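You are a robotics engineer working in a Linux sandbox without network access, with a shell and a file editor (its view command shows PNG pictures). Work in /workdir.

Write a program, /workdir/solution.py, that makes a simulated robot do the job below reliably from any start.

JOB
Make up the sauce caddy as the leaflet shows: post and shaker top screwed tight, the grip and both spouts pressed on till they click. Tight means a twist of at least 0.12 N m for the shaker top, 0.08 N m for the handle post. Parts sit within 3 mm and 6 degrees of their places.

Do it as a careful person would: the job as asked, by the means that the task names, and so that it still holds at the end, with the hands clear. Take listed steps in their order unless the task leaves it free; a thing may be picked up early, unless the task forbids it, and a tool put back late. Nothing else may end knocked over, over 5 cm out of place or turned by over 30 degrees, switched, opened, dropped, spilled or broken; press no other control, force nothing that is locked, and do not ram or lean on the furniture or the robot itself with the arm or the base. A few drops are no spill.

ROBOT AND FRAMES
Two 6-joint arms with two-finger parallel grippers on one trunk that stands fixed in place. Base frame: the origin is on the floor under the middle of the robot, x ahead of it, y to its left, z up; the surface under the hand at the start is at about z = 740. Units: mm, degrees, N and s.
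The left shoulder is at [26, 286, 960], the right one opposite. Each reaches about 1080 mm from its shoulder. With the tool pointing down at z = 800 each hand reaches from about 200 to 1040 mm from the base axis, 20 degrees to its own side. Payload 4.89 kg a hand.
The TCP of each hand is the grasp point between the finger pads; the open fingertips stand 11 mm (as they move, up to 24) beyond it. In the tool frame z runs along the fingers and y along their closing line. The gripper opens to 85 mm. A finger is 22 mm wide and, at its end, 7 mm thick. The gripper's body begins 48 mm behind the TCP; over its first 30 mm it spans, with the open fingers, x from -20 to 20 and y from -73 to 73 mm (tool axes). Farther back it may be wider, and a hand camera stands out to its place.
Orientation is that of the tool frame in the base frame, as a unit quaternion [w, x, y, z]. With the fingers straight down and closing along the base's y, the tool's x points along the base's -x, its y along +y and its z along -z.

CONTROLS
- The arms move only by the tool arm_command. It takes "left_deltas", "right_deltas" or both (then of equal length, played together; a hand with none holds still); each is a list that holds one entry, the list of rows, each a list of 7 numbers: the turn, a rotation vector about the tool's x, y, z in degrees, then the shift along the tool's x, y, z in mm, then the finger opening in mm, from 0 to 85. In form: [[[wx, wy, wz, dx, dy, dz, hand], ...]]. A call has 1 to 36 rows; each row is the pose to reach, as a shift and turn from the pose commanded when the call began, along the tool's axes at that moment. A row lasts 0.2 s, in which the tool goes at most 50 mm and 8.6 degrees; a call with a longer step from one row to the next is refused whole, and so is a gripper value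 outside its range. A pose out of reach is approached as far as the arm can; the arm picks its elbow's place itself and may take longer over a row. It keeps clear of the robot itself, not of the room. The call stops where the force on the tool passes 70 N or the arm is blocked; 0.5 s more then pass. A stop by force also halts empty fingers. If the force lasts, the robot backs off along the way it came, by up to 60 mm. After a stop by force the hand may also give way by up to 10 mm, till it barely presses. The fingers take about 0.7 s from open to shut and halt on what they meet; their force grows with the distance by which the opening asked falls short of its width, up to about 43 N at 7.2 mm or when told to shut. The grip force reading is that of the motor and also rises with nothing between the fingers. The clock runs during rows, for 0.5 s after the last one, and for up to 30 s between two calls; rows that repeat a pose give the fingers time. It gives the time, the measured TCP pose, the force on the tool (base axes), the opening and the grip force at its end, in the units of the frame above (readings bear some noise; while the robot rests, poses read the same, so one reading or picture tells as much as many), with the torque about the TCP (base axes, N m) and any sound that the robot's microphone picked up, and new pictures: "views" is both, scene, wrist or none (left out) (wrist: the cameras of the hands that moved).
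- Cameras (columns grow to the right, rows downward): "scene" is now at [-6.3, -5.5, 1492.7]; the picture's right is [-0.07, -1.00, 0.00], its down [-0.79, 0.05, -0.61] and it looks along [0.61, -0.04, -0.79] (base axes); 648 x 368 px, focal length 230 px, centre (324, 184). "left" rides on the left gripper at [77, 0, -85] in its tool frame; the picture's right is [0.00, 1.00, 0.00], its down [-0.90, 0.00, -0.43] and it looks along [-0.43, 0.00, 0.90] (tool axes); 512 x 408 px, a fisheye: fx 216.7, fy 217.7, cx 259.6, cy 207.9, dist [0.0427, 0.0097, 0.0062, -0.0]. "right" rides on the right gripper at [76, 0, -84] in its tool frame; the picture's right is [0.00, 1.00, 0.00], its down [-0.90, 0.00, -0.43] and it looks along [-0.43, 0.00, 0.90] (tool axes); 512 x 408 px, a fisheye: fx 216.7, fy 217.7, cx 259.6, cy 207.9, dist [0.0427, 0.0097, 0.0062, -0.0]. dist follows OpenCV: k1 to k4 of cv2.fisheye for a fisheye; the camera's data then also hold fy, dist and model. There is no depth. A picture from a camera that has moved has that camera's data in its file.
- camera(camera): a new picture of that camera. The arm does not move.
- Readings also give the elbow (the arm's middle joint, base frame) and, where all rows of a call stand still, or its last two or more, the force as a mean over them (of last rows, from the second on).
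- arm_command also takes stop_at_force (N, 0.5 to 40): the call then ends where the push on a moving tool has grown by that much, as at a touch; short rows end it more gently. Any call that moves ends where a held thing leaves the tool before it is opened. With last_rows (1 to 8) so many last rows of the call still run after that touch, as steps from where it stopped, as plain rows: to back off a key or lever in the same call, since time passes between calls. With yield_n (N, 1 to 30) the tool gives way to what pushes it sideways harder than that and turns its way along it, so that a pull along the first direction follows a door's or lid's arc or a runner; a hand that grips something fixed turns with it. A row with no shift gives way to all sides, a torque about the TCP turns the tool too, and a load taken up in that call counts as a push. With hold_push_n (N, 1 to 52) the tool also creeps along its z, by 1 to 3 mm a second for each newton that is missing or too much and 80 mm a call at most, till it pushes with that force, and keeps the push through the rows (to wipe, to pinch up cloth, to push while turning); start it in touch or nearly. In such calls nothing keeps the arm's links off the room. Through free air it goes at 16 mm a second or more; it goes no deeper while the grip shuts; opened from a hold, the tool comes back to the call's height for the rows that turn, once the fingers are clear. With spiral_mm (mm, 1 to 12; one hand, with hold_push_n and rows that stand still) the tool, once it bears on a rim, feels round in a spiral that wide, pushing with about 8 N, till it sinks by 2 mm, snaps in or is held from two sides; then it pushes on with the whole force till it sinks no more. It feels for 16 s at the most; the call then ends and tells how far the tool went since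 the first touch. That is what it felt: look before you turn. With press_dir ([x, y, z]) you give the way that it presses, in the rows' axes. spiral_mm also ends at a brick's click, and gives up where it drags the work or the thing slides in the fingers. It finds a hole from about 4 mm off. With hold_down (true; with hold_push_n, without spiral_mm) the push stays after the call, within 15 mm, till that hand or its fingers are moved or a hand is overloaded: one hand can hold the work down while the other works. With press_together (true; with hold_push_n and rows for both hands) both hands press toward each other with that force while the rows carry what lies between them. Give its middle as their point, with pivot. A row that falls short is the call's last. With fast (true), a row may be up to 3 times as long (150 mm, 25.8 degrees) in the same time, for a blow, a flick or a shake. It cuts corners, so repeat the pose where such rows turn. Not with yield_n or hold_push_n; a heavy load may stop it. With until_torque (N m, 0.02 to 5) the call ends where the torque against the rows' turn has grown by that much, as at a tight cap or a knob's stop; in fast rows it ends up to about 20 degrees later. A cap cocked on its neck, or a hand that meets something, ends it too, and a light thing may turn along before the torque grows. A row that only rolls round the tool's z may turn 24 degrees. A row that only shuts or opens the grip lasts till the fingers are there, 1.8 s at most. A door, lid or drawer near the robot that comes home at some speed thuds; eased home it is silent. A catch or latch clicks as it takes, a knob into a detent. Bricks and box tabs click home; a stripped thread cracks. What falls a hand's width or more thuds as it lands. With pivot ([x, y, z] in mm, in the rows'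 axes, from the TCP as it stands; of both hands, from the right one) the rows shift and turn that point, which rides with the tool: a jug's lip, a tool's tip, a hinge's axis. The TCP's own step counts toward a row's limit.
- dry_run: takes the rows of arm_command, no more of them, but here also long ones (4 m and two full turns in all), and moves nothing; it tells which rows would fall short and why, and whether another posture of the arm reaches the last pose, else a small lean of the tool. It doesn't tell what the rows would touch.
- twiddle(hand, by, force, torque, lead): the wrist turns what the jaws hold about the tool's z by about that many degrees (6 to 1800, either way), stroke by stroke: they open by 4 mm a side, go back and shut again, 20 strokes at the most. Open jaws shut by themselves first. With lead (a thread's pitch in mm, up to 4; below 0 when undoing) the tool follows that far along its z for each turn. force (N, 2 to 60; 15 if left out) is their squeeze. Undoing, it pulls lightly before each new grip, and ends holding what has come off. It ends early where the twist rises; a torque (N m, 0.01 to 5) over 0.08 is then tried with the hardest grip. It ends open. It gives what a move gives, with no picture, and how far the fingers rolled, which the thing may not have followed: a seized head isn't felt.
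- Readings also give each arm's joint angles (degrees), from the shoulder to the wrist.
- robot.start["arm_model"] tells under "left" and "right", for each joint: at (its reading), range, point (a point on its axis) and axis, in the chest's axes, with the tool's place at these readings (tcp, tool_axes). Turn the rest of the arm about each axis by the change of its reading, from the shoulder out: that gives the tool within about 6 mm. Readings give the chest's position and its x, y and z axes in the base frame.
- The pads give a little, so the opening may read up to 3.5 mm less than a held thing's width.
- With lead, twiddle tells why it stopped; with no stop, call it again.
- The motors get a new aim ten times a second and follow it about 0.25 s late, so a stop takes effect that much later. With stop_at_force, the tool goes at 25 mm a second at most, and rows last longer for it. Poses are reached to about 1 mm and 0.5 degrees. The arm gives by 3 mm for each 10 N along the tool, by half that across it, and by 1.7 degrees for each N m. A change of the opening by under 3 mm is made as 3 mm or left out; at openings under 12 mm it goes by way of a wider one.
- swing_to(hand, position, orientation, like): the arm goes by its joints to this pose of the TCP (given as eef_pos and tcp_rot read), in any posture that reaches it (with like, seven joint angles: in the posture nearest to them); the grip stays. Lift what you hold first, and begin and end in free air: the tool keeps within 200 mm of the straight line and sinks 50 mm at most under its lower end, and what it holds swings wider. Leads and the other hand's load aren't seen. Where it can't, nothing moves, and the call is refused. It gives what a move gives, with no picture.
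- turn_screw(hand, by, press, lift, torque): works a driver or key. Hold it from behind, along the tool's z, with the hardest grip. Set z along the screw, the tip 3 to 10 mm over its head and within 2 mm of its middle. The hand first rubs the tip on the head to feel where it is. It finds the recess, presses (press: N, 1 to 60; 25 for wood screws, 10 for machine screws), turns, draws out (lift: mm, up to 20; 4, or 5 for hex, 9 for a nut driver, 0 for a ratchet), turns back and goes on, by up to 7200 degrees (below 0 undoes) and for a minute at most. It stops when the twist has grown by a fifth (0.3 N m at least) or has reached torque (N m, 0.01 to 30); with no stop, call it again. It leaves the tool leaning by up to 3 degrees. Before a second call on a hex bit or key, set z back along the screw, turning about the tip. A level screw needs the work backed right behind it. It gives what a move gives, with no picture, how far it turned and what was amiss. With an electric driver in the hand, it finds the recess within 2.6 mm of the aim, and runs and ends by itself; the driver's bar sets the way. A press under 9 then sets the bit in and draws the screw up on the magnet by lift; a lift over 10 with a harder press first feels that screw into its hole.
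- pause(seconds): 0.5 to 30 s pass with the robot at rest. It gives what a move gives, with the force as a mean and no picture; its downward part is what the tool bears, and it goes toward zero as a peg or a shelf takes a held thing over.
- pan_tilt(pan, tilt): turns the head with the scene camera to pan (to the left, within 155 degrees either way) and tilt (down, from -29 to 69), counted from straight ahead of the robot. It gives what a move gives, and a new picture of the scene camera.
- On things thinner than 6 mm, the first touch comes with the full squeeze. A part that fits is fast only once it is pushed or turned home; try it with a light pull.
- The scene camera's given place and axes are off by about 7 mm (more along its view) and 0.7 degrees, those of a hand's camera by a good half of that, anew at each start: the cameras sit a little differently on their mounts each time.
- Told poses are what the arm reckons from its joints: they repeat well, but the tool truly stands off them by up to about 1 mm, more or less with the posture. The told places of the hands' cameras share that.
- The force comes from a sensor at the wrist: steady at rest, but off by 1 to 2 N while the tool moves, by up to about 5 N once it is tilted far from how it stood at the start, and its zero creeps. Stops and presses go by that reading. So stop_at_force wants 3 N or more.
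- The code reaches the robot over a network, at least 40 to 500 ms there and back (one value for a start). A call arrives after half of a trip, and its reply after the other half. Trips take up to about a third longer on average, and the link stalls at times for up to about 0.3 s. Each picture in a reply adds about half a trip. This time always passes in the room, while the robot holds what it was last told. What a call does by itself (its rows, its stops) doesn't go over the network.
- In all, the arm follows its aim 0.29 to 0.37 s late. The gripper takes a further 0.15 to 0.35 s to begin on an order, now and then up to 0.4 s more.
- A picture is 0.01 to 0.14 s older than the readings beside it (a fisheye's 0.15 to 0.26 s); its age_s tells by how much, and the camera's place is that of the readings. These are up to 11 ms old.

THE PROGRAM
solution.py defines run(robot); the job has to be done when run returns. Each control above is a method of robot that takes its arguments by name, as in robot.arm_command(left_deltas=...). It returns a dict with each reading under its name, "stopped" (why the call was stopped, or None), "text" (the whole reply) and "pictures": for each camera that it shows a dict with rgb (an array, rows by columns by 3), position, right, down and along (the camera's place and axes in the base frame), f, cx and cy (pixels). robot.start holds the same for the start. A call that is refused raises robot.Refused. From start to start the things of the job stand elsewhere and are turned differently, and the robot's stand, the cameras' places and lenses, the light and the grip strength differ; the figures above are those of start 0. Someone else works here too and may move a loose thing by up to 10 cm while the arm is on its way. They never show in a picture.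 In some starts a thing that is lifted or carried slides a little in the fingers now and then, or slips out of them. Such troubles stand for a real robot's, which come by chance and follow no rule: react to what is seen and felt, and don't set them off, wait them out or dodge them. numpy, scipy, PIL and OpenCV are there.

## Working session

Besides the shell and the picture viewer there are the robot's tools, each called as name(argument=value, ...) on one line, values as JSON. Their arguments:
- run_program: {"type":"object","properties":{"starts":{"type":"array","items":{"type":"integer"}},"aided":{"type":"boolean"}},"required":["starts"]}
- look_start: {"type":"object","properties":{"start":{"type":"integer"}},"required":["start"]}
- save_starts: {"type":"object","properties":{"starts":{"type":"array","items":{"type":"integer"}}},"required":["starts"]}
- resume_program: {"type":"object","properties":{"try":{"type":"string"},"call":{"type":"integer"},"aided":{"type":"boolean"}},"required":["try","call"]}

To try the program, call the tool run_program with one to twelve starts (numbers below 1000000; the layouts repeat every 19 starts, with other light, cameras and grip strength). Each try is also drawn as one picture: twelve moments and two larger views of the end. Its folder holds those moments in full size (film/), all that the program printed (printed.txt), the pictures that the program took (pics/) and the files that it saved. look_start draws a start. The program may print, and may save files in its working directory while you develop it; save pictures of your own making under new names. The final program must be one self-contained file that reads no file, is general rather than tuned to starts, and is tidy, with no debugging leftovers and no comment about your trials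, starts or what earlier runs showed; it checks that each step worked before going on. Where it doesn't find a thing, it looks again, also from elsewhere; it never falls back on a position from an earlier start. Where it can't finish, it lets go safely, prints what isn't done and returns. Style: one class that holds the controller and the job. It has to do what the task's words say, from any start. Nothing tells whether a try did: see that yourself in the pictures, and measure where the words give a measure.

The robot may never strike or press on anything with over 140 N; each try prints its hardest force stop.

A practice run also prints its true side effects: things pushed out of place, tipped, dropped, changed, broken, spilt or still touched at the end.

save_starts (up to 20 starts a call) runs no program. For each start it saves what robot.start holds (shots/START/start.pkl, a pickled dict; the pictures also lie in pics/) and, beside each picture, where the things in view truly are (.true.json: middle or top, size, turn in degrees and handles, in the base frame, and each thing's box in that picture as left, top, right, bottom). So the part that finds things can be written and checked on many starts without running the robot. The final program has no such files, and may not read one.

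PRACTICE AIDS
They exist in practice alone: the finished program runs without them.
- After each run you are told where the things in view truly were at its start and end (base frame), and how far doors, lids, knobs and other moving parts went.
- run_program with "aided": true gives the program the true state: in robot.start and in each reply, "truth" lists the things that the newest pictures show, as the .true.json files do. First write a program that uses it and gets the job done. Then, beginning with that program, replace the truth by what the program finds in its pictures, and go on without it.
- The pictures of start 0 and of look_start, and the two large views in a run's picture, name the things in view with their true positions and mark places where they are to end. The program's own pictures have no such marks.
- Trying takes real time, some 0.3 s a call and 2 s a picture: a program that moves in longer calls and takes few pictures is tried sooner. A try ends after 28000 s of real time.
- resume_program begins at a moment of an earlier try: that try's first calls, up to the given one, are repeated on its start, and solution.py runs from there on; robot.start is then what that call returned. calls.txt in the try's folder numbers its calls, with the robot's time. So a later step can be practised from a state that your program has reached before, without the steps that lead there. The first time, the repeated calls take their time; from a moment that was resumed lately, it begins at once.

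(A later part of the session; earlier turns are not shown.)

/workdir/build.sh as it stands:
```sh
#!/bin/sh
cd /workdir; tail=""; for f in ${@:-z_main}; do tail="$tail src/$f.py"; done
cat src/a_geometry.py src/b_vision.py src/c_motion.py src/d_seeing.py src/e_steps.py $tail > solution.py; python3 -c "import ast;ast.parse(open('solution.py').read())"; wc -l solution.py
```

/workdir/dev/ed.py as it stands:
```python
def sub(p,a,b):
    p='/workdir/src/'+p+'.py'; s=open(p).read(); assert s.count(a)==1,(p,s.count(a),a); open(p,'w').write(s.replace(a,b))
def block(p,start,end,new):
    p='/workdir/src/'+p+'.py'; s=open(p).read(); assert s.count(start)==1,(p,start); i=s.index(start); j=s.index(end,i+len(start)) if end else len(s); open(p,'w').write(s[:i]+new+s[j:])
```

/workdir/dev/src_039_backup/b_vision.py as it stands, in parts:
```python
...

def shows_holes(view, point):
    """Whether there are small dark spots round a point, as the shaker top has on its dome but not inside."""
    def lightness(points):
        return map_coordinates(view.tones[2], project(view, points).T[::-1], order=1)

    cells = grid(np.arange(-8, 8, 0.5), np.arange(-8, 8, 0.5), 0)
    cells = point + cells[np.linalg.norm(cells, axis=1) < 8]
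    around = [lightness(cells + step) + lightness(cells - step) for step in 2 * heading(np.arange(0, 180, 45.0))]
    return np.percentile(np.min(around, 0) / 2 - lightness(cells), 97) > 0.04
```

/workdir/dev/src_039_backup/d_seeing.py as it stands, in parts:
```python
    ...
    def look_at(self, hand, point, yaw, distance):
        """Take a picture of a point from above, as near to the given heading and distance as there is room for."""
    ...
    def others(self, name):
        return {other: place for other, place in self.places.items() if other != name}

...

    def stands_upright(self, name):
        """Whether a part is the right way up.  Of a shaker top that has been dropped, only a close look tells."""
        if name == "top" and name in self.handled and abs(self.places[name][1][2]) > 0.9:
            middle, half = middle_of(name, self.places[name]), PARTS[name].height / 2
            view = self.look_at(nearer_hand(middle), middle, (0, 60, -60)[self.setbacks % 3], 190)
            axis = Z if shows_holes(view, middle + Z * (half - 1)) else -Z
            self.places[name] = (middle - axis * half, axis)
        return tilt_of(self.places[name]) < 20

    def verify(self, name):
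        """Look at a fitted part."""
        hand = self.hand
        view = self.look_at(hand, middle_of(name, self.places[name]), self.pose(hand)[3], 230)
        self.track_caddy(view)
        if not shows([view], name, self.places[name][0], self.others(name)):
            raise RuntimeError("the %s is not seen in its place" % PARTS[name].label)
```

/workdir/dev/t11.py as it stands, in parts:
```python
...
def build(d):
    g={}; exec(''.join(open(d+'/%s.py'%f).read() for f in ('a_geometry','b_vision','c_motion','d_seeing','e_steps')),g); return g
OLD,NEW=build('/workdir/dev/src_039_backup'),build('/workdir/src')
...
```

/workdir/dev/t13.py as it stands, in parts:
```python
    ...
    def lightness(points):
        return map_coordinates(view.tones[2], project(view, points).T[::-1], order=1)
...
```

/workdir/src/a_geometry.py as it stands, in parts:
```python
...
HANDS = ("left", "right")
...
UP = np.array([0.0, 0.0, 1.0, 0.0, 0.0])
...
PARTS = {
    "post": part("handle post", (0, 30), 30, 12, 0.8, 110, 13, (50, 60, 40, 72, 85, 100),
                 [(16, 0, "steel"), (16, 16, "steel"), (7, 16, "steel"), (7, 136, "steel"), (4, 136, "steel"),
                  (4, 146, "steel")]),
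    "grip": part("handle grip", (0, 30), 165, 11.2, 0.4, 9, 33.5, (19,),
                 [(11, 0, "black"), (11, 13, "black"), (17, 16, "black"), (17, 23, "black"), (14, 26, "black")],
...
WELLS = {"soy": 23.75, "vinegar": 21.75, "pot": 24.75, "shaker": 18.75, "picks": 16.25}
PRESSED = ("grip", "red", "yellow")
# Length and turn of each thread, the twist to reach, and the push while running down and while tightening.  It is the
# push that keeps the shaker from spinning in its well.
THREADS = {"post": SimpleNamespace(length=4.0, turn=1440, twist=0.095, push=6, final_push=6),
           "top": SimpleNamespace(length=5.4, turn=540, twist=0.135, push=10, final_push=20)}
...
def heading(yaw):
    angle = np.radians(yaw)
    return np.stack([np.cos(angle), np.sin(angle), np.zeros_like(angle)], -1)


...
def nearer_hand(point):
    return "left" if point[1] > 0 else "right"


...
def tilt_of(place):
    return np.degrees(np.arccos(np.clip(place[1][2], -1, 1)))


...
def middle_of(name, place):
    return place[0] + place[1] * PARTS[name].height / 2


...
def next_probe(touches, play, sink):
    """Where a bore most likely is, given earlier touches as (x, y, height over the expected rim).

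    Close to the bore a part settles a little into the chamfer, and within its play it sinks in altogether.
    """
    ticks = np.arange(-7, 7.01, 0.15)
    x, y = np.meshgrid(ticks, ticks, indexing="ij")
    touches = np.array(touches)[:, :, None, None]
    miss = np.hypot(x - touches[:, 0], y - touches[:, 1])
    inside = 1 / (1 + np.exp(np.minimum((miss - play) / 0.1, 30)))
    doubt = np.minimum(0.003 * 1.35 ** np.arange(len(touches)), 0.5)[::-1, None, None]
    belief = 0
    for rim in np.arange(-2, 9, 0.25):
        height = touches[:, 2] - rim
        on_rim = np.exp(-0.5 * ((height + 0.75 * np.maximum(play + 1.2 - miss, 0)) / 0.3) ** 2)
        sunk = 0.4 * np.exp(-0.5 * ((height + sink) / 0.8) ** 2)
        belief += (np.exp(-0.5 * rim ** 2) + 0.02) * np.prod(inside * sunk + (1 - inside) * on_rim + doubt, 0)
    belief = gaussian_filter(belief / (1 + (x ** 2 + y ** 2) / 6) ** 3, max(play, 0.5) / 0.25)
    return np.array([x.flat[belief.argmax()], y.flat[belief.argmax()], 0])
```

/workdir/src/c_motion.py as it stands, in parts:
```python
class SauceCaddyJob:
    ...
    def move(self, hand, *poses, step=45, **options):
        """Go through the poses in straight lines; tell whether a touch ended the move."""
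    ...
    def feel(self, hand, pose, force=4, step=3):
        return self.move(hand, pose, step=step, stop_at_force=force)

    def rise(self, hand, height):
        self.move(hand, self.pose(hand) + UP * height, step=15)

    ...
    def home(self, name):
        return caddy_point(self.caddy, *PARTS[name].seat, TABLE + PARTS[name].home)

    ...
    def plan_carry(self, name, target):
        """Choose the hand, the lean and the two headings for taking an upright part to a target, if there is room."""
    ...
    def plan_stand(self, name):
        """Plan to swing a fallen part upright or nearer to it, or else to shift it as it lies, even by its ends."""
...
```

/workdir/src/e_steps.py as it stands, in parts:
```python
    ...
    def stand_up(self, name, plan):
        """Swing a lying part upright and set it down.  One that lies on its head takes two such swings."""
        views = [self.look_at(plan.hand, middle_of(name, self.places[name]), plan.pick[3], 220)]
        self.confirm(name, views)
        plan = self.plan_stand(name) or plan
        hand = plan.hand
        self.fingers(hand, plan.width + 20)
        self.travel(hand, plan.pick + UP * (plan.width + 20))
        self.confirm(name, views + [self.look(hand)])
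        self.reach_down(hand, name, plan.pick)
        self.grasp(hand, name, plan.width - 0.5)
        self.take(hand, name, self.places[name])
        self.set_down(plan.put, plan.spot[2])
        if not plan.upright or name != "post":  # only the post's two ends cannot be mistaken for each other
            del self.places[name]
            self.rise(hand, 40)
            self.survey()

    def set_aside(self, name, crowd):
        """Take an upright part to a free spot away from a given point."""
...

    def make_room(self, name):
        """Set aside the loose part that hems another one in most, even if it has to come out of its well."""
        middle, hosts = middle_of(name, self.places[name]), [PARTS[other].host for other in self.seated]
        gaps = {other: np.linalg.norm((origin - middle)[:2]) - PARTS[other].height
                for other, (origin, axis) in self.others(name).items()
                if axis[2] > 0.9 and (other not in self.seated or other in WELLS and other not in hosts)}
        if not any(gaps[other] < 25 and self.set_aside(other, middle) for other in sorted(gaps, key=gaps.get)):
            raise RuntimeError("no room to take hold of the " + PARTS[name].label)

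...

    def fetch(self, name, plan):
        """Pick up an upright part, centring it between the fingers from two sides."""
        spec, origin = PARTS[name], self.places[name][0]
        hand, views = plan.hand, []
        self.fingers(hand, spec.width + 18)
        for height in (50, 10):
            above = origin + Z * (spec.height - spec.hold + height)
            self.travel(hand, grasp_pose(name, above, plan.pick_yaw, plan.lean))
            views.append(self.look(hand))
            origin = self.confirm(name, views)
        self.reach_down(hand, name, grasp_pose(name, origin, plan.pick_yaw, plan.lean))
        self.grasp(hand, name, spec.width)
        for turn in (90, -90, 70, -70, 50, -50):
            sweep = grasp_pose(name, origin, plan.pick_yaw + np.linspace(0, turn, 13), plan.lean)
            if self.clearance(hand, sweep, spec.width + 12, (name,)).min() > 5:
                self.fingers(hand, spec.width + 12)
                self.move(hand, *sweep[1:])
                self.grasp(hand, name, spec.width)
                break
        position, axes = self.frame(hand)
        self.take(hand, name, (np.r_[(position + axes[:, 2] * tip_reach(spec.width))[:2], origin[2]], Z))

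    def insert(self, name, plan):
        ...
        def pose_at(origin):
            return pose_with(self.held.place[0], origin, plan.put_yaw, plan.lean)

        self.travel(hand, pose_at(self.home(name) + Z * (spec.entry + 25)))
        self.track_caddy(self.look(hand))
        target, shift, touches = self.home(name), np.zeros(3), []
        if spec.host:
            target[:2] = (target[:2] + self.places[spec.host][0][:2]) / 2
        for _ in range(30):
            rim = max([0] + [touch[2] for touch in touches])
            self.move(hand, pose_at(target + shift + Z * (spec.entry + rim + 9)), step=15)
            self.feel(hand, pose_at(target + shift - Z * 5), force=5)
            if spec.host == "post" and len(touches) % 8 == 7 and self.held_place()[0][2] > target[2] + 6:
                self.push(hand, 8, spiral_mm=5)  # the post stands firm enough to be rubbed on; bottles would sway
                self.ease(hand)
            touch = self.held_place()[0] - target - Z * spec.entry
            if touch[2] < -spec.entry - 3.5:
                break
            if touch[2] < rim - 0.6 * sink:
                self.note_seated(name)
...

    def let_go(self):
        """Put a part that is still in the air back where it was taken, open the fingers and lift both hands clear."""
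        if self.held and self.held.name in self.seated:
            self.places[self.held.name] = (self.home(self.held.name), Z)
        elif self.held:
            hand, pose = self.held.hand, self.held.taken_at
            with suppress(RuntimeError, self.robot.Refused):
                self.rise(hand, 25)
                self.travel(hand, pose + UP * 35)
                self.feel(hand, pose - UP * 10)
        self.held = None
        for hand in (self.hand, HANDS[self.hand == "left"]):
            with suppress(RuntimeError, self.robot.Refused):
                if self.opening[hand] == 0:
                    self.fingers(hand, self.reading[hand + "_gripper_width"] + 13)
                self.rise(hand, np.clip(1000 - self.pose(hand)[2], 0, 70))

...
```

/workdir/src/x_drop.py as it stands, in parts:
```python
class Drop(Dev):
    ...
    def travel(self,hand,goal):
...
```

```bash
cd /workdir; for r in 041_start64 041_start58; do echo "#### $r"; cut -c1-130 runs/$r/printed.txt | head -24; grep -A1 "^== stand" runs/$r/trace.txt >/dev/null; grep "pick=array" runs/$r/trace.txt | sed 's/np.float64//g; s/array//g; s/namespace//' | cut -c1-130 | tail -12; done; echo; grep -h "pick_yaw" runs/03[3-8]*/trace.txt | sed 's/.*merit=np.float[0-9]*(\([-0-9.]*\)).*/\1/' | sort -n | head -12 | cut -c1-6| tr '\n' ' '
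```

```text
#### 041_start64
DROP grip from [ 445.  -133.7  201.8] call 176
Setback: dropped.
  in aim grip 178 left [ 445.  -133.6  973.9   18.2    0.1] ['thud']
  true grip [476.0, -248.0, 755.0] 70 | seen [ 476.8 -246.2  754.9] 69
Setback: the fingers met something over the handle grip.
  in stand grip 233 right [ 473.5 -244.6  784.4  -25.8   42. ] ['thud']
  true grip [476.0, -249.0, 755.0] 70 | seen [ 476.8 -247.   754.9] 69
Setback: the fingers met something over the handle grip.
  in stand grip 286 right [ 474.  -247.   786.6  149.2  -35.4] ['thud']
  true grip [476.0, -248.0, 755.0] 70 | seen [ 476.8 -246.2  754.9] 69
Setback: the fingers met something over the handle grip.
  in stand grip 339 right [ 476.2 -247.5  789.1  -34.1   25.1] ['thud']
  true grip [476.0, -248.0, 755.0] 70 | seen [ 476.8 -246.2  754.9] 69
Setback: the fingers met something over the handle grip.
  in stand grip 394 right [ 490.3 -257.4  788.8  -32.9  -57.3] ['thud']
  true grip [476.0, -248.0, 755.0] 70 | seen [ 477.5 -247.   754.9] 69
Setback: the fingers met something over the handle grip.
  in stand grip 448 left [ 472.2 -245.9  784.2  -34.    42.1] ['thud']
Not done: handle grip, soy bottle, vinegar bottle, red spout, yellow spout, chilli pot, pepper shaker, toothpick holder, shaker to
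cpu 42 pecks {}
    (merit=(21.694313926333777), hand='right', pick=([ 456.2, -320.5,  768.9,   -3. ,   15. ]), put=([413.9, -88.2, 812.8, -60. , 
    (merit=(21.32881161222103), hand='right', pick=([ 455.4, -320.5,  768.9,   -3. ,   15. ]), put=([413.9, -88.2, 812.8, -60. , -
    (merit=(-10.601323014571019), hand='right', pick=([ 473.3, -244.6,  767.5,  -26. ,   42. ]), put=([ 611.3, -337.8,  767.5,   8
    (merit=(-13.161116087340353), hand='right', pick=([ 474.6, -245.6,  768.6,  147. ,  -35. ]), put=([ 352.4, -191.5,  768.6,   8
    (merit=(-11.71814474954514), hand='right', pick=([ 473.1, -247.2,  768.6,  149. ,  -35. ]), put=([ 352.4, -191.5,  768.6,   80
    (merit=(-15.520756164493113), hand='right', pick=([ 476.4, -246. ,  769.8,  -33. ,   25. ]), put=([ 472.3, -413.8,  769.8, -14
    (merit=(-15.529509017053394), hand='right', pick=([ 475.7, -247.5,  769.8,  -34. ,   25. ]), put=([ 472.3, -413.8,  769.8, -14
    (merit=(-10.782626161518941), hand='right', pick=([ 492.6, -253.6,  764.7,  -25. ,  -57. ]), put=([ 433.5, -231.4,  772.8, -12
    (merit=(-19.566219681574026), hand='right', pick=([ 489.9, -257.3,  764.7,  -33. ,  -57. ]), put=([ 433.5, -231.4,  772.8, -12
    (merit=(-19.953303153169927), hand='right', pick=([ 487.8, -252.3,  769.8,  -27. ,  -25. ]), put=([ 493.7, -323.8,  769.1,  10
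    (merit=(-16.223990593651997), hand='left', pick=([ 472. , -245.6,  767.5,  -34. ,   42. ]), put=([ 428.4, -232.7,  767.5,  -20
#### 041_start58
DROP red from [ 594.8 -111.   221.9] call 269
Setback: dropped.
  in aim red 271 right [ 598.1 -107.7  990.5   45.7  -12. ] ['thud']
  true red [492.0, -172.0, 751.0] 123 | seen [ 492.8 -172.8  750.9] 123
Setback: the fingers met something over the red spout.
  in stand red 323 right [ 492.4 -174.9  771.7  102.1   34.9] ['thud']
  true red [492.0, -172.0, 751.0] 123 | seen [ 492.8 -172.8  750.9] 123
Setback: the fingers met something over the red spout.
  in stand red 377 left [ 493.7 -175.5  773.7  111.    35. ] ['thud']
  true red [492.0, -172.0, 751.0] 123 | seen [ 492.8 -172.   750.9] 123
Setback: the fingers met something over the red spout.
  in stand red 429 right [ 492.7 -175.6  770.5  107.8   35. ] ['thud']
  true red [492.0, -172.0, 751.0] 123 | seen [ 492.  -172.8  750.9] 123
Setback: the fingers met something over the red spout.
  in stand red 483 left [ 493.2 -175.6  772.1  107.1   35.1] ['thud']
  true red [492.0, -172.0, 751.0] 123 | seen [ 492.8 -172.   750.9] 123
  true red [467.0, -244.0, 756.0] 0 | seen [ 466.5 -244.8  756.5] 0
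DROP yellow from [419.6  58.5  61.2] call 628
Setback: dropped.
  in aim yellow 630 right [419.8  58.5 828.2  81.4   0. ] []
  true yellow [423.0, 45.0, 761.0] 51 | seen [415.5  50.8 750.9] 123
Setback: the fingers closed to 30.5 mm, not on the yellow spout.
  in stand yellow 685 left [416.1  52.1 766.8 -17.9  35. ] []
  true yellow [421.0, 59.0, 756.0] 0 | seen [417.   59.  750.9] 123
    (merit=(-4.367596332400009), hand='right', pick=([ 493.4, -174.2,  767.2,  106. ,   35. ]), put=([ 466.9, -250.2,  762.2,  -80
    (merit=(-7.831611861497191), hand='right', pick=([ 494.2, -175.7,  767.2,  108. ,   35. ]), put=([ 466.9, -250.2,  762.2,  -80
    (merit=(-10.570463612244598), hand='right', pick=([ 492.8, -176.7,  766.5,  101. ,   42. ]), put=([ 466.8, -249.6,  763.8,  -8
    (merit=(-14.665233821233015), hand='left', pick=([ 494.2, -174.9,  767.2,  107. ,   35. ]), put=([412.2,  -8.2, 762.2, -60. , 
    (merit=(-12.471315653527942), hand='right', pick=([ 493.9, -176.6,  766. ,  -76. ,  -45. ]), put=([ 471.7, -247.4,  764.5,  12
    (merit=(-14.58203701898353), hand='right', pick=([ 493.5, -174.1,  767.2,  110. ,   35. ]), put=([ 466.9, -250.2,  762.2,  -80
    (merit=(29.267348640154168), hand='left', pick=([413.3,  51. , 767.2,  -7. ,  35. ]), put=([432.2,  80.2, 762.2,  60. , -60. ]
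    (merit=(29.586769561097945), hand='left', pick=([416.3,  52.2, 767.2, -18. ,  35. ]), put=([419.4, 151.6, 762.2,  20. , -60. ]
    (merit=(28.61176956109794), hand='right', pick=([414.8,  59.7, 767.2, -18. ,  35. ]), put=([ 432.2, -248.2,  762.2,  -60. ,  -
    (merit=(28.273730953891494), hand='right', pick=([411.7,  58.8, 767.2,   4. ,  35. ]), put=([ 432.2, -248.2,  762.2,  -60. ,  
    (merit=(32.4), hand='right', pick=([ 428.9, -244.3,  763.6,  -60. ,  -57. ]), put=([ 425.7, -224.5,  766.4, -100. ,   33. ]), 
    (merit=(32.41), hand='right', pick=([ 429. , -244.3,  763.6,  -59. ,  -57. ]), put=([ 425.7, -224.5,  766.4, -100. ,   33. ]),

20.452 26.596 26.703 26.885 26.908 26.909 27.000 27.019 27.042 27.042 27.534 27.563 
```

```bash
cd /workdir/dev; cat ed.py; cat > /tmp/e1.py <<'E'
from ed import *
sub('a_geometry','''PRESSED = ("grip", "red", "yellow")
''','''PRESSED = ("grip", "red", "yellow")
# Parts whose ends are told apart by the holes in one of them: +1 if that is the top, and the holes' rough width.
HOLES = {"top": (1, 2.0), "picks": (1, 3.5), "grip": (-1, 3.5)}
''')
sub('a_geometry','''    for rim in np.arange(-2, 9, 0.25):
''','''    for rim in np.arange(-2, 25, 0.25):  # a part that has slid in the fingers touches early
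''')
sub('b_vision','''def shows_holes(view, point):
    """Whether there are small dark spots round a point, as the shaker top has on its dome but not inside."""''',
'''def shows_holes(view, point, size):
    """Whether there are dark spots of about the given size on a level face round a point."""''')
sub('b_vision','''for step in 2 * heading(np.arange(0, 180, 45.0))]
    return np.percentile(np.min(around, 0) / 2 - lightness(cells), 97) > 0.04''','''for step in size * heading(np.arange(0, 180, 45.0))]
    return np.percentile(np.min(around, 0) / 2 - lightness(cells), 97) > size ** 2 / 100''')
block('d_seeing','    def stands_upright(self, name):','    def verify(self, name):','''    def stands_upright(self, name):
        """Whether a part is the right way up.  Of some, once they have been dropped, only a close look tells."""
        if name in HOLES and name in self.handled and abs(self.places[name][1][2]) > 0.9:
            middle, half, (end, size) = middle_of(name, self.places[name]), PARTS[name].height / 2, HOLES[name]
            view = self.look_at(nearer_hand(middle), middle, (0, 60, -60)[self.setbacks % 3], 190)
            axis = Z * (end if shows_holes(view, middle + Z * (half - 1), size) else -end)
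            self.places[name] = (middle - axis * half, axis)
        return tilt_of(self.places[name]) < 20

''')
sub('e_steps','''        if not plan.upright or name != "post":  # only the post's two ends cannot be mistaken for each other
''','''        if not plan.upright or name == "shaker":  # the shaker's two ends look much alike while it lies
''')
block('e_steps','    def make_room(self, name):','    def fetch(self, name, plan):','''    def make_room(self, name, unseat):
        """Set aside the part that hems another one in most, with `unseat` even out of its well; tell if one did."""
        middle, hosts = middle_of(name, self.places[name]), [PARTS[other].host for other in self.seated]
        gaps = {other: np.linalg.norm((origin - middle)[:2]) - PARTS[other].height
                for other, (origin, axis) in self.others(name).items()
                if axis[2] > 0.9 and (other not in self.seated or unseat and other in WELLS and other not in hosts)}
        return any(gaps[other] < 25 and self.set_aside(other, middle) for other in sorted(gaps, key=gaps.get))

    def prepare(self, name):
        """Get a part upright and free to be taken; return the plan for carrying it to its place."""
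        for _ in range(8):
            upright = self.stands_upright(name)
            plan = self.plan_carry(name, self.home(name)) if upright else self.plan_stand(name)
            if (not plan or plan.merit < 5) and self.make_room(name, unseat=not plan):
                continue
            if not plan:
                raise RuntimeError("no room to take hold of the " + PARTS[name].label)
            if upright:
                return plan
            self.stand_up(name, plan)
        raise RuntimeError("the %s does not come to stand free" % PARTS[name].label)

''')
sub('e_steps','''            self.move(hand, pose_at(target + shift + Z * (spec.entry + rim + 9)), step=15)
''','''            self.move(hand, pose_at(target + shift + Z * (spec.entry + (rim + 9 if touches else 25))), step=15)
''')
block('e_steps','    def let_go(self):','''        for hand in (self.hand, HANDS[self.hand == "left"]):''','''    def put_back(self):
        hand, pose = self.held.hand, self.held.taken_at
        self.rise(hand, 25)
        self.travel(hand, pose + UP * 35)
        self.feel(hand, pose - UP * 10)
        self.held = None

    def let_go(self):
        """Put a part that is still in the air back where it was taken, open the fingers and lift both hands clear."""
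        if self.held and self.held.name in self.seated:
            self.places[self.held.name], self.held = (self.home(self.held.name), Z), None
        for _ in range(2):
            with suppress(RuntimeError, self.robot.Refused):
                if self.held:
                    self.put_back()
        self.held = None
''')
E
PYTHONPATH=. python3 /tmp/e1.py; cd ..; diff -r dev/src_039_backup src | grep -v x_d | head -150; awk 'length>120' src/[a-e]*.py
```

```text
def sub(p,a,b):
    p='/workdir/src/'+p+'.py'; s=open(p).read(); assert s.count(a)==1,(p,s.count(a),a); open(p,'w').write(s.replace(a,b))
def block(p,start,end,new):
    p='/workdir/src/'+p+'.py'; s=open(p).read(); assert s.count(start)==1,(p,start); i=s.index(start); j=s.index(end,i+len(start)) if end else len(s); open(p,'w').write(s[:i]+new+s[j:])
diff -r dev/src_039_backup/a_geometry.py src/a_geometry.py
54c54
<     "soy": part("soy bottle", (-68, 30), 10, 20, 1.5, 99.5, 18, (42, 30),
---
>     "soy": part("soy bottle", (-68, 30), 10, 20, 1.5, 99.5, 18, (42, 30, 18),
57c57
<     "vinegar": part("vinegar bottle", (68, 30), 10, 20, 1.5, 109.5, 18, (52, 66, 38),
---
>     "vinegar": part("vinegar bottle", (68, 30), 10, 20, 1.5, 109.5, 18, (52, 66, 38, 78, 24),
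62c62
<     "pot": part("chilli pot", (-68, -30), 10, 20, 1.5, 32, 48, (28,),
---
>     "pot": part("chilli pot", (-68, -30), 10, 20, 1.5, 32, 48, (28, 40, 14),
64c64
<     "shaker": part("pepper shaker", (0, -30), 10, 20, 1.5, 42, 36, (38,),
---
>     "shaker": part("pepper shaker", (0, -30), 10, 20, 1.5, 42, 36, (38, 52, 24, 12),
67c67
<     "picks": part("toothpick holder", (68, -30), 10, 20, 1.5, 42, 31, (38,),
---
>     "picks": part("toothpick holder", (68, -30), 10, 20, 1.5, 42, 31, (38, 54, 24, 12),
77a78,79
> # Parts whose ends are told apart by the holes in one of them: +1 if that is the top, and the holes' rough width.
> HOLES = {"top": (1, 2.0), "picks": (1, 3.5), "grip": (-1, 3.5)}
327c329
<     for rim in np.arange(-2, 9, 0.25):
---
>     for rim in np.arange(-2, 25, 0.25):  # a part that has slid in the fingers touches early
diff -r dev/src_039_backup/b_vision.py src/b_vision.py
405,406c405,406
< def shows_holes(view, point):
<     """Whether there are small dark spots round a point, as the shaker top has on its dome but not inside."""
---
> def shows_holes(view, point, size):
>     """Whether there are dark spots of about the given size on a level face round a point."""
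412,413c412,413
<     around = [lightness(cells + step) + lightness(cells - step) for step in 2 * heading(np.arange(0, 180, 45.0))]
<     return np.percentile(np.min(around, 0) / 2 - lightness(cells), 97) > 0.04
---
>     around = [lightness(cells + step) + lightness(cells - step) for step in size * heading(np.arange(0, 180, 45.0))]
>     return np.percentile(np.min(around, 0) / 2 - lightness(cells), 97) > size ** 2 / 100
diff -r dev/src_039_backup/c_motion.py src/c_motion.py
278,279c278,280
<         azimuths, swing = ([azimuth], min(tilt, 95)) if tilt < 170 else (range(-180, 180, 30), 90)
<         ways = [(azimuths, spec.waist, 2 * radius_at(name, spec.waist[0]), angle) for angle in (swing, 0)]
---
>         azimuths, swing = ([azimuth], min(tilt, 95)) if tilt < 170 else (np.arange(-180, 180, 30), 90)
>         width, either_way = 2 * radius_at(name, spec.waist[0]), np.add.outer(azimuths, [0, 180]).ravel()
>         ways = [(azimuths, spec.waist, width, swing), (either_way, spec.waist, width, 0)]
281c282
<             ways.append(([azimuth + 90], [spec.height / 2], spec.height, 0))
---
>             ways.append((either_way - 90, [spec.height / 2], spec.height, 0))
diff -r dev/src_039_backup/d_seeing.py src/d_seeing.py
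160,162c160,162
<         """Whether a part is the right way up.  Of a shaker top that has been dropped, only a close look tells."""
<         if name == "top" and name in self.handled and abs(self.places[name][1][2]) > 0.9:
<             middle, half = middle_of(name, self.places[name]), PARTS[name].height / 2
---
>         """Whether a part is the right way up.  Of some, once they have been dropped, only a close look tells."""
>         if name in HOLES and name in self.handled and abs(self.places[name][1][2]) > 0.9:
>             middle, half, (end, size) = middle_of(name, self.places[name]), PARTS[name].height / 2, HOLES[name]
164c164
<             axis = Z if shows_holes(view, middle + Z * (half - 1)) else -Z
---
>             axis = Z * (end if shows_holes(view, middle + Z * (half - 1), size) else -end)
diff -r dev/src_039_backup/e_steps.py src/e_steps.py
58c58
<         if not plan.upright:
---
>         if not plan.upright or name == "shaker":  # the shaker's two ends look much alike while it lies
73,74c73,74
<     def make_room(self, name):
<         """Set aside the loose part that hems another one in most, even if it has to come out of its well."""
---
>     def make_room(self, name, unseat):
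>         """Set aside the part that hems another one in most, with `unseat` even out of its well; tell if one did."""
78,80c78,79
<                 if axis[2] > 0.9 and (other not in self.seated or other in WELLS and other not in hosts)}
<         if not any(gaps[other] < 25 and self.set_aside(other, middle) for other in sorted(gaps, key=gaps.get)):
<             raise RuntimeError("no room to take hold of the " + PARTS[name].label)
---
>                 if axis[2] > 0.9 and (other not in self.seated or unseat and other in WELLS and other not in hosts)}
>         return any(gaps[other] < 25 and self.set_aside(other, middle) for other in sorted(gaps, key=gaps.get))
84c83
<         for _ in range(6):
---
>         for _ in range(8):
86a86,87
>             if (not plan or plan.merit < 5) and self.make_room(name, unseat=not plan):
>                 continue
88,91c89,90
<                 self.make_room(name)
<             elif not upright:
<                 self.stand_up(name, plan)
<             else:
---
>                 raise RuntimeError("no room to take hold of the " + PARTS[name].label)
>             if upright:
92a92
>             self.stand_up(name, plan)
132c132
<             self.move(hand, pose_at(target + shift + Z * (spec.entry + rim + 9)), step=15)
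---
>             self.move(hand, pose_at(target + shift + Z * (spec.entry + (rim + 9 if touches else 25))), step=15)
223a224,230
>     def put_back(self):
>         hand, pose = self.held.hand, self.held.taken_at
>         self.rise(hand, 25)
>         self.travel(hand, pose + UP * 35)
>         self.feel(hand, pose - UP * 10)
>         self.held = None
> 
227,229c234,235
<             self.places[self.held.name] = (self.home(self.held.name), Z)
<         elif self.held:
<             hand, pose = self.held.hand, self.held.taken_at
---
>             self.places[self.held.name], self.held = (self.home(self.held.name), Z), None
>         for _ in range(2):
231,233c237,238
<                 self.rise(hand, 25)
<                 self.travel(hand, pose + UP * 35)
<                 self.feel(hand, pose - UP * 10)
---
>                 if self.held:
>                     self.put_back()
25c25
< SEED=1; POOL=list(PARTS); NDROP=3
---
> SEED=2; POOL=list(PARTS); NDROP=3
```

```bash
cd /workdir; sed -i "s/^SEED=.*/SEED=2; POOL=list(PARTS); NDROP=3/" src/x_drop.py; ./build.sh x_dev x_drop
```

```text
1584 solution.py
```

run_program(starts=[58,64,72,65], aided=true)

```text
start 58: the program ran to its end; ended at 1289 s after 835 calls; force stops 0; side effects: none; picture: runs/042_start58/film.png
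truly, at the start (base frame, mm): wooden caddy middle [593.0, -119.0, 761.0], turned -89.0 degrees; soy bottle middle [759.0, -380.0, 794.0], turned 110.0 degrees; vinegar bottle middle [563.0, -360.0, 799.0], turned -168.0 degrees; chilli pot middle [580.0, 54.0, 766.0], turned 121.0 degrees; pepper shaker middle [624.0, 154.0, 776.0], turned -142.0 degrees; toothpick holder middle [493.0, 18.0, 776.0], turned -85.0 degrees; chilli pot lid middle [435.0, -411.0, 754.0], turned 103.0 degrees; handle post middle [430.0, -273.0, 751.0], turned -98.0 degrees; handle grip middle [412.0, -49.0, 753.0], turned 53.0 degrees; red spout middle [353.0, -361.0, 756.0], turned 40.0 degrees; yellow spout middle [419.0, 85.0, 756.0], turned 175.0 degrees; shaker top middle [445.0, -157.0, 749.0], turned 71.0 degrees; clay lid middle [595.0, -563.0, 754.0], turned -90.0 degrees; tea strainer middle [595.0, -650.0, 765.0], turned -90.0 degrees; light switch rocker middle [835.0, 50.0, 1243.0], turned to 7.0 degrees (shut -7.0, open 7.0); caddy leaflet middle [758.0, -70.0, 883.0], turned -88.0 degrees
truly, at the end (base frame, mm): wooden caddy middle [593.0, -118.0, 761.0], turned -90.0 degrees; soy bottle middle [624.0, -51.0, 804.0], turned 65.0 degrees; vinegar bottle middle [624.0, -185.0, 809.0], turned 57.0 degrees; chilli pot middle [580.0, 54.0, 766.0], turned 121.0 degrees; pepper shaker middle [624.0, 154.0, 776.0], turned -142.0 degrees; toothpick holder middle [493.0, 18.0, 776.0], turned -85.0 degrees; chilli pot lid middle [435.0, -411.0, 754.0], turned 103.0 degrees; handle post middle [623.0, -118.0, 843.0], turned 85.0 degrees; handle grip middle [623.0, -118.0, 918.0], turned -36.0 degrees; red spout middle [563.0, -114.0, 764.0], turned -92.0 degrees; yellow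 spout middle [419.0, 85.0, 756.0], turned 175.0 degrees; shaker top middle [445.0, -157.0, 749.0], turned 71.0 degrees; clay lid middle [595.0, -563.0, 754.0], turned -90.0 degrees; tea tray middle [410.0, -705.0, 747.0], turned 0.0 degrees; tea strainer middle [595.0, -650.0, 765.0], turned -90.0 degrees; clay cup middle [595.0, -736.0, 765.0], turned -90.0 degrees
truly, parts that move: light switch rocker turns from -7 (shut) to 7 (open) degrees: 7 at the start, 7 to 7 on the way, 7 at the end; door lever turns from 0 (shut) to 40 (open) degrees: -0 at the start, -0 to -0 on the way, -0 at the end
DROP red from [ 595.7 -110.8  222.2] call 269
Setback: dropped.
  in aim red 271 right [ 599.  -107.4  990.9   45.9  -11.9] ['thud']
  true red [559.0, -126.0, 767.0] 76 | seen [ 564.3 -116.6  760.9] 123
Setback: the fingers closed to 0.0 mm, not on the red spout.
  in stand red 326 left [557.2 -93.6 795.8 106.9 -45. ] ['thud']
  true red [559.0, -126.0, 767.0] 76 | seen [ 564.3 -116.6  760.9] 123
  aside vinegar True [ 704.7 -353.4  740. ]
Setback: the fingers closed to 0.0 mm, not on the red spout.
  in stand red 398 right [ 565.3 -146.1  797.   -89.   -35. ] []
  true red [559.0, -126.0, 767.0] 76 | seen [ 564.3 -116.6  760.9] 123
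  true vinegar [705.0, -354.0, 799.0] 0 | seen [ 705.4 -354.9  799. ] 0
Setback: the fingers closed to 0.0 mm, not on the red spout.
  in stand red 479 right [555.5 -92.9 795.9 110.2 -44.9] []
  true red [559.0, -126.0, 767.0] 76 | seen [ 562.8 -116.6  760.9] 123
Setback: the fingers closed to 0.0 mm, not on the red spout.
  in stand red 533 right [ 559.8 -106.6  801.2  -72.1   25.1] []
  true red [559.0, -124.0, 768.0] 73 | seen [ 565.1 -115.1  760.9] 123
  aside vinegar True [ 704.7 -354.1  740. ]
Setback: the fingers closed to 0.0 mm, not on the red spout.
  in stand red 605 right [ 565.2 -144.8  797.    86.8   35.1] []
  true red [559.0, -121.0, 768.0] 71 | seen [ 567.3 -115.1  760.9] 123
  true vinegar [704.0, -355.0, 799.0] 0 | seen [ 704.7 -355.6  799. ] 0
Setback: no free way for the right hand.
  in stand red 681 left [ 399.6  499.8 1020.1    0.     0. ] []
  true red [559.0, -121.0, 768.0] 71 | seen [ 565.8 -113.6  760.9] 123
  aside vinegar True [ 703.6 -353.2  740. ]
Setback: the fingers closed to 0.0 mm, not on the red spout.
  in stand red 752 left [ 562.8 -136.8  797.6   74.3   25.1] []
  true red [563.0, -114.0, 764.0] 90 | seen [ 570.3 -111.4  760.9] 123
  true vinegar [704.0, -354.0, 799.0] 0 | seen [ 705.1 -353.9  799. ] 0
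Setback: the fingers closed to 0.0 mm, not on the red spout.
  in stand red 830 right [ 546.7 -155.2  793.3 -118.   -57.3] []
Not done: red spout, yellow spout, chilli pot, pepper shaker, toothpick holder, shaker top, chilli pot lid.
cpu 81 pecks {'post': 4, 'vinegar': 7}

start 64: the program ran to its end; ended at 1291 s after 802 calls; force stops 0; side effects: none; picture: runs/042_start64/film.png
truly, at the start (base frame, mm): wooden caddy middle [436.0, -67.0, 761.0], turned -175.0 degrees; soy bottle middle [594.0, -106.0, 794.0], turned -130.0 degrees; vinegar bottle middle [576.0, -188.0, 799.0], turned 141.0 degrees; chilli pot middle [367.0, 91.0, 766.0], turned -116.0 degrees; pepper shaker middle [470.0, 53.0, 776.0], turned -147.0 degrees; toothpick holder middle [559.0, 173.0, 776.0], turned 58.0 degrees; chilli pot lid middle [380.0, -424.0, 754.0], turned -93.0 degrees; handle post middle [426.0, -318.0, 751.0], turned 177.0 degrees; handle grip middle [367.0, -214.0, 753.0], turned 0.0 degrees; red spout middle [501.0, -229.0, 756.0], turned -167.0 degrees; yellow spout middle [441.0, 176.0, 756.0], turned -117.0 degrees; shaker top middle [588.0, 8.0, 749.0], turned -30.0 degrees; caddy leaflet middle [716.0, -55.0, 883.0], turned -90.0 degrees; clay lid middle [545.0, -563.0, 754.0], turned -90.0 degrees; tea strainer middle [545.0, -650.0, 765.0], turned -90.0 degrees; clay cup middle [545.0, -736.0, 765.0], turned -90.0 degrees
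truly, at the end (base frame, mm): wooden caddy middle [437.0, -67.0, 761.0], turned -174.0 degrees; soy bottle middle [507.0, -89.0, 804.0], turned 140.0 degrees; vinegar bottle middle [373.0, -103.0, 809.0], turned 49.0 degrees; chilli pot middle [502.0, -30.0, 776.0], turned 35.0 degrees; pepper shaker middle [432.0, -38.0, 786.0], turned 177.0 degrees; toothpick holder middle [367.0, -44.0, 786.0], turned -135.0 degrees; chilli pot lid middle [501.0, -29.0, 809.0], turned -73.0 degrees; handle post middle [439.0, -97.0, 843.0], turned -149.0 degrees; handle grip middle [439.0, -97.0, 918.0], turned -23.0 degrees; red spout middle [507.0, -89.0, 865.0], turned 103.0 degrees; yellow spout middle [373.0, -103.0, 875.0], turned 151.0 degrees; shaker top middle [432.0, -38.0, 823.0], turned 28.0 degrees; clay lid middle [545.0, -563.0, 754.0], turned -90.0 degrees; tea strainer middle [545.0, -650.0, 765.0], turned -90.0 degrees; tea tray middle [360.0, -705.0, 747.0], turned 0.0 degrees; clay cup middle [545.0, -736.0, 765.0], turned -90.0 degrees
truly, parts that move: door lever turns from 0 (shut) to 40 (open) degrees: -0 at the start, -0 to -0 on the way, -0 at the end
DROP grip from [ 445.9 -133.3  202.1] call 176
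Setback: dropped.
  in aim grip 178 left [ 445.7 -133.3  974.5   17.9    0.3] ['thud']
  true grip [479.0, -143.0, 755.0] 71 | seen [ 479.  -143.5  754.9] 69
Setback: the fingers met something over the handle grip.
  in stand grip 234 right [ 484.7 -153.8  785.1  -60.   -25. ] ['thud']
  true grip [475.0, -144.0, 755.0] 68 | seen [ 476.  -143.5  754.9] 69
DROP vinegar from [ 372.9 -104.8   54.2] call 382
Setback: dropped.
  in aim vinegar 384 left [ 372.6 -102.5  928.2    0.3   -0. ] []
DROP picks from [432.1 110.2  23. ] call 583
Setback: dropped.
  in aim picks 585 left [432.  110.2 827.7  28.2   0. ] []
  true picks [432.0, 110.0, 776.0] 0 | seen [432.5 111.5 776. ] 0
The caddy is made up.
cpu 70 pecks {'grip': 4, 'red': 6, 'shaker': 4}

start 72: the program ran to its end; ended at 977 s after 575 calls; force stops 0; side effects: none; picture: runs/042_start72/film.png
truly, at the start (base frame, mm): wooden caddy middle [687.0, -67.0, 761.0], turned -2.0 degrees; soy bottle middle [773.0, -281.0, 794.0], turned 154.0 degrees; vinegar bottle middle [688.0, -327.0, 799.0], turned -4.0 degrees; chilli pot middle [770.0, 67.0, 766.0], turned -139.0 degrees; pepper shaker middle [782.0, 212.0, 776.0], turned -85.0 degrees; toothpick holder middle [659.0, 118.0, 776.0], turned -42.0 degrees; chilli pot lid middle [779.0, -186.0, 754.0], turned 45.0 degrees; handle post middle [603.0, -196.0, 751.0], turned 171.0 degrees; handle grip middle [628.0, 50.0, 753.0], turned -86.0 degrees; red spout middle [540.0, -116.0, 756.0], turned -135.0 degrees; yellow spout middle [547.0, 46.0, 756.0], turned -22.0 degrees; shaker top middle [699.0, 188.0, 749.0], turned 155.0 degrees; clay lid middle [745.0, -513.0, 754.0], turned -90.0 degrees; tea strainer middle [745.0, -600.0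, 765.0], turned -90.0 degrees; tea tray middle [560.0, -655.0, 747.0], turned 0.0 degrees; caddy leaflet middle [916.0, -5.0, 883.0], turned -90.0 degrees
truly, at the end (base frame, mm): wooden caddy middle [686.0, -67.0, 761.0], turned -2.0 degrees; soy bottle middle [773.0, -281.0, 794.0], turned 154.0 degrees; vinegar bottle middle [688.0, -327.0, 799.0], turned -4.0 degrees; chilli pot middle [770.0, 67.0, 766.0], turned -139.0 degrees; pepper shaker middle [782.0, 212.0, 776.0], turned -85.0 degrees; toothpick holder middle [711.0, 39.0, 776.0], turned -149.0 degrees; chilli pot lid middle [779.0, -186.0, 754.0], turned 45.0 degrees; handle post middle [688.0, -37.0, 843.0], turned -35.0 degrees; handle grip middle [614.0, 213.0, 755.0], turned 156.0 degrees; red spout middle [540.0, -116.0, 756.0], turned -135.0 degrees; yellow spout middle [547.0, 46.0, 756.0], turned -22.0 degrees; shaker top middle [699.0, 188.0, 749.0], turned 155.0 degrees; tea tray middle [560.0, -655.0, 747.0], turned 0.0 degrees; clay lid middle [745.0, -513.0, 754.0], turned -90.0 degrees; tea strainer middle [745.0, -600.0, 765.0], turned -90.0 degrees
truly, parts that move: light switch rocker turns from -7 (shut) to 7 (open) degrees: 7 at the start, 7 to 7 on the way, 7 at the end; door lever turns from 0 (shut) to 40 (open) degrees: -0 at the start, -0 to -0 on the way, -0 at the end
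DROP grip from [708.4  37.5 118.6] call 179
Setback: dropped.
  in aim grip 181 left [708.2  37.3 890.4  45.6   0.3] ['thud']
  true grip [615.0, 51.0, 757.0] 90 | seen [616.   51.  754.9] 69
Setback: the handle grip slipped out of the fingers.
  in stand grip 239 left [665.   82.8 832.3 -41.7   2.1] []
  true grip [616.0, 224.0, 755.0] 70 | seen [617.5 222.8 757. ] 90
  true grip [611.0, 218.0, 757.0] 90 | seen [610. 222. 757.] 90
Setback: the fingers closed to 37.2 mm, not on the handle grip.
  in stand grip 377 left [621.6 213.9 770.2 143.7  25.1] []
  true grip [613.0, 210.0, 754.0] 68 | seen [612.2 211.5 757. ] 90
Setback: the fingers closed to 38.0 mm, not on the handle grip.
  in stand grip 435 left [622.7 206.7 769.8 148.   25. ] []
  true grip [613.0, 210.0, 754.0] 67 | seen [611.5 210.8 757. ] 90
Setback: the fingers closed to 37.7 mm, not on the handle grip.
  in stand grip 493 left [622.  208.6 770.1 149.9  24.9] []
  true grip [613.0, 211.0, 754.0] 67 | seen [612.2 213.  757. ] 90
  aside picks True [711.9  38.5 740. ]
Setback: the fingers closed to 37.7 mm, not on the handle grip.
  in stand grip 570 left [627.6 208.6 766.5 -22.1 -45. ] []
Not done: handle grip, soy bottle, vinegar bottle, red spout, yellow spout, chilli pot, pepper shaker, toothpick holder, shaker top, chilli pot lid.
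cpu 67 pecks {'post': 3}

start 65: the program ran to its end; ended at 1296 s after 734 calls; force stops 0; side effects: none; picture: runs/042_start65/film.png
truly, at the start (base frame, mm): wooden caddy middle [515.0, 19.0, 761.0], turned 174.0 degrees; soy bottle middle [367.0, -341.0, 794.0], turned -60.0 degrees; vinegar bottle middle [630.0, -293.0, 799.0], turned -113.0 degrees; chilli pot middle [332.0, 167.0, 766.0], turned -17.0 degrees; pepper shaker middle [449.0, -154.0, 776.0], turned -11.0 degrees; toothpick holder middle [396.0, 295.0, 776.0], turned 145.0 degrees; chilli pot lid middle [522.0, -129.0, 754.0], turned 176.0 degrees; handle post middle [333.0, 52.0, 751.0], turned 157.0 degrees; handle grip middle [438.0, 161.0, 753.0], turned -53.0 degrees; red spout middle [392.0, -145.0, 756.0], turned -73.0 degrees; yellow spout middle [550.0, 138.0, 756.0], turned -82.0 degrees; shaker top middle [538.0, 263.0, 749.0], turned -150.0 degrees; clay lid middle [545.0, -463.0, 754.0], turned -90.0 degrees; caddy leaflet middle [716.0, 45.0, 883.0], turned -90.0 degrees; tea strainer middle [545.0, -550.0, 765.0], turned -90.0 degrees; door lever middle [826.0, 512.0, 1021.0], turned to -0.0 degrees (shut 0.0, open 40.0)
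truly, at the end (base frame, mm): wooden caddy middle [515.0, 17.0, 761.0], turned 174.0 degrees; soy bottle middle [579.0, -19.0, 804.0], turned -150.0 degrees; vinegar bottle middle [445.0, -5.0, 809.0], turned 157.0 degrees; chilli pot middle [585.0, 40.0, 776.0], turned 74.0 degrees; pepper shaker middle [519.0, 48.0, 786.0], turned -66.0 degrees; toothpick holder middle [452.0, 56.0, 786.0], turned 145.0 degrees; chilli pot lid middle [586.0, 40.0, 809.0], turned -25.0 degrees; handle post middle [511.0, -12.0, 843.0], turned -16.0 degrees; handle grip middle [511.0, -12.0, 918.0], turned -136.0 degrees; red spout middle [579.0, -19.0, 865.0], turned -23.0 degrees; yellow spout middle [445.0, -5.0, 875.0], turned 102.0 degrees; shaker top middle [519.0, 48.0, 823.0], turned -72.0 degrees; tea strainer middle [545.0, -550.0, 765.0], turned -90.0 degrees; tea tray middle [360.0, -605.0, 747.0], turned 0.0 degrees; clay lid middle [545.0, -463.0, 754.0], turned -90.0 degrees; clay cup middle [545.0, -636.0, 765.0], turned -90.0 degrees
truly, parts that move: door lever turns from 0 (shut) to 40 (open) degrees: -0 at the start, -0 to -0 on the way, -0 at the end
DROP yellow from [447.9  93.2 111.6] call 290
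Setback: dropped.
  in aim yellow 292 left [447.9  93.2 878.3  40.7   0.3] []
  true yellow [452.0, 126.0, 756.0] 0 | seen [452.8 127.5 756.5] 0
DROP picks from [396.9 295.6  22.3] call 437
Setback: dropped.
  in aim picks 439 left [396.4 300.4 827.2  90.  -11.9] []
  true picks [398.0, 294.0, 776.0] 0 | seen [398.  294.8 776. ] 180
DROP lid from [581.2 -85.1 128.4] call 609
Setback: dropped.
  in aim lid 611 left [581.4 -85.1 908.5  85.1  -0. ] ['thud']
  true lid [579.0, -87.0, 754.0] 0 | seen [578.8 -87.  754. ] 0
The caddy is made up.
cpu 57 pecks {'grip': 4}
```

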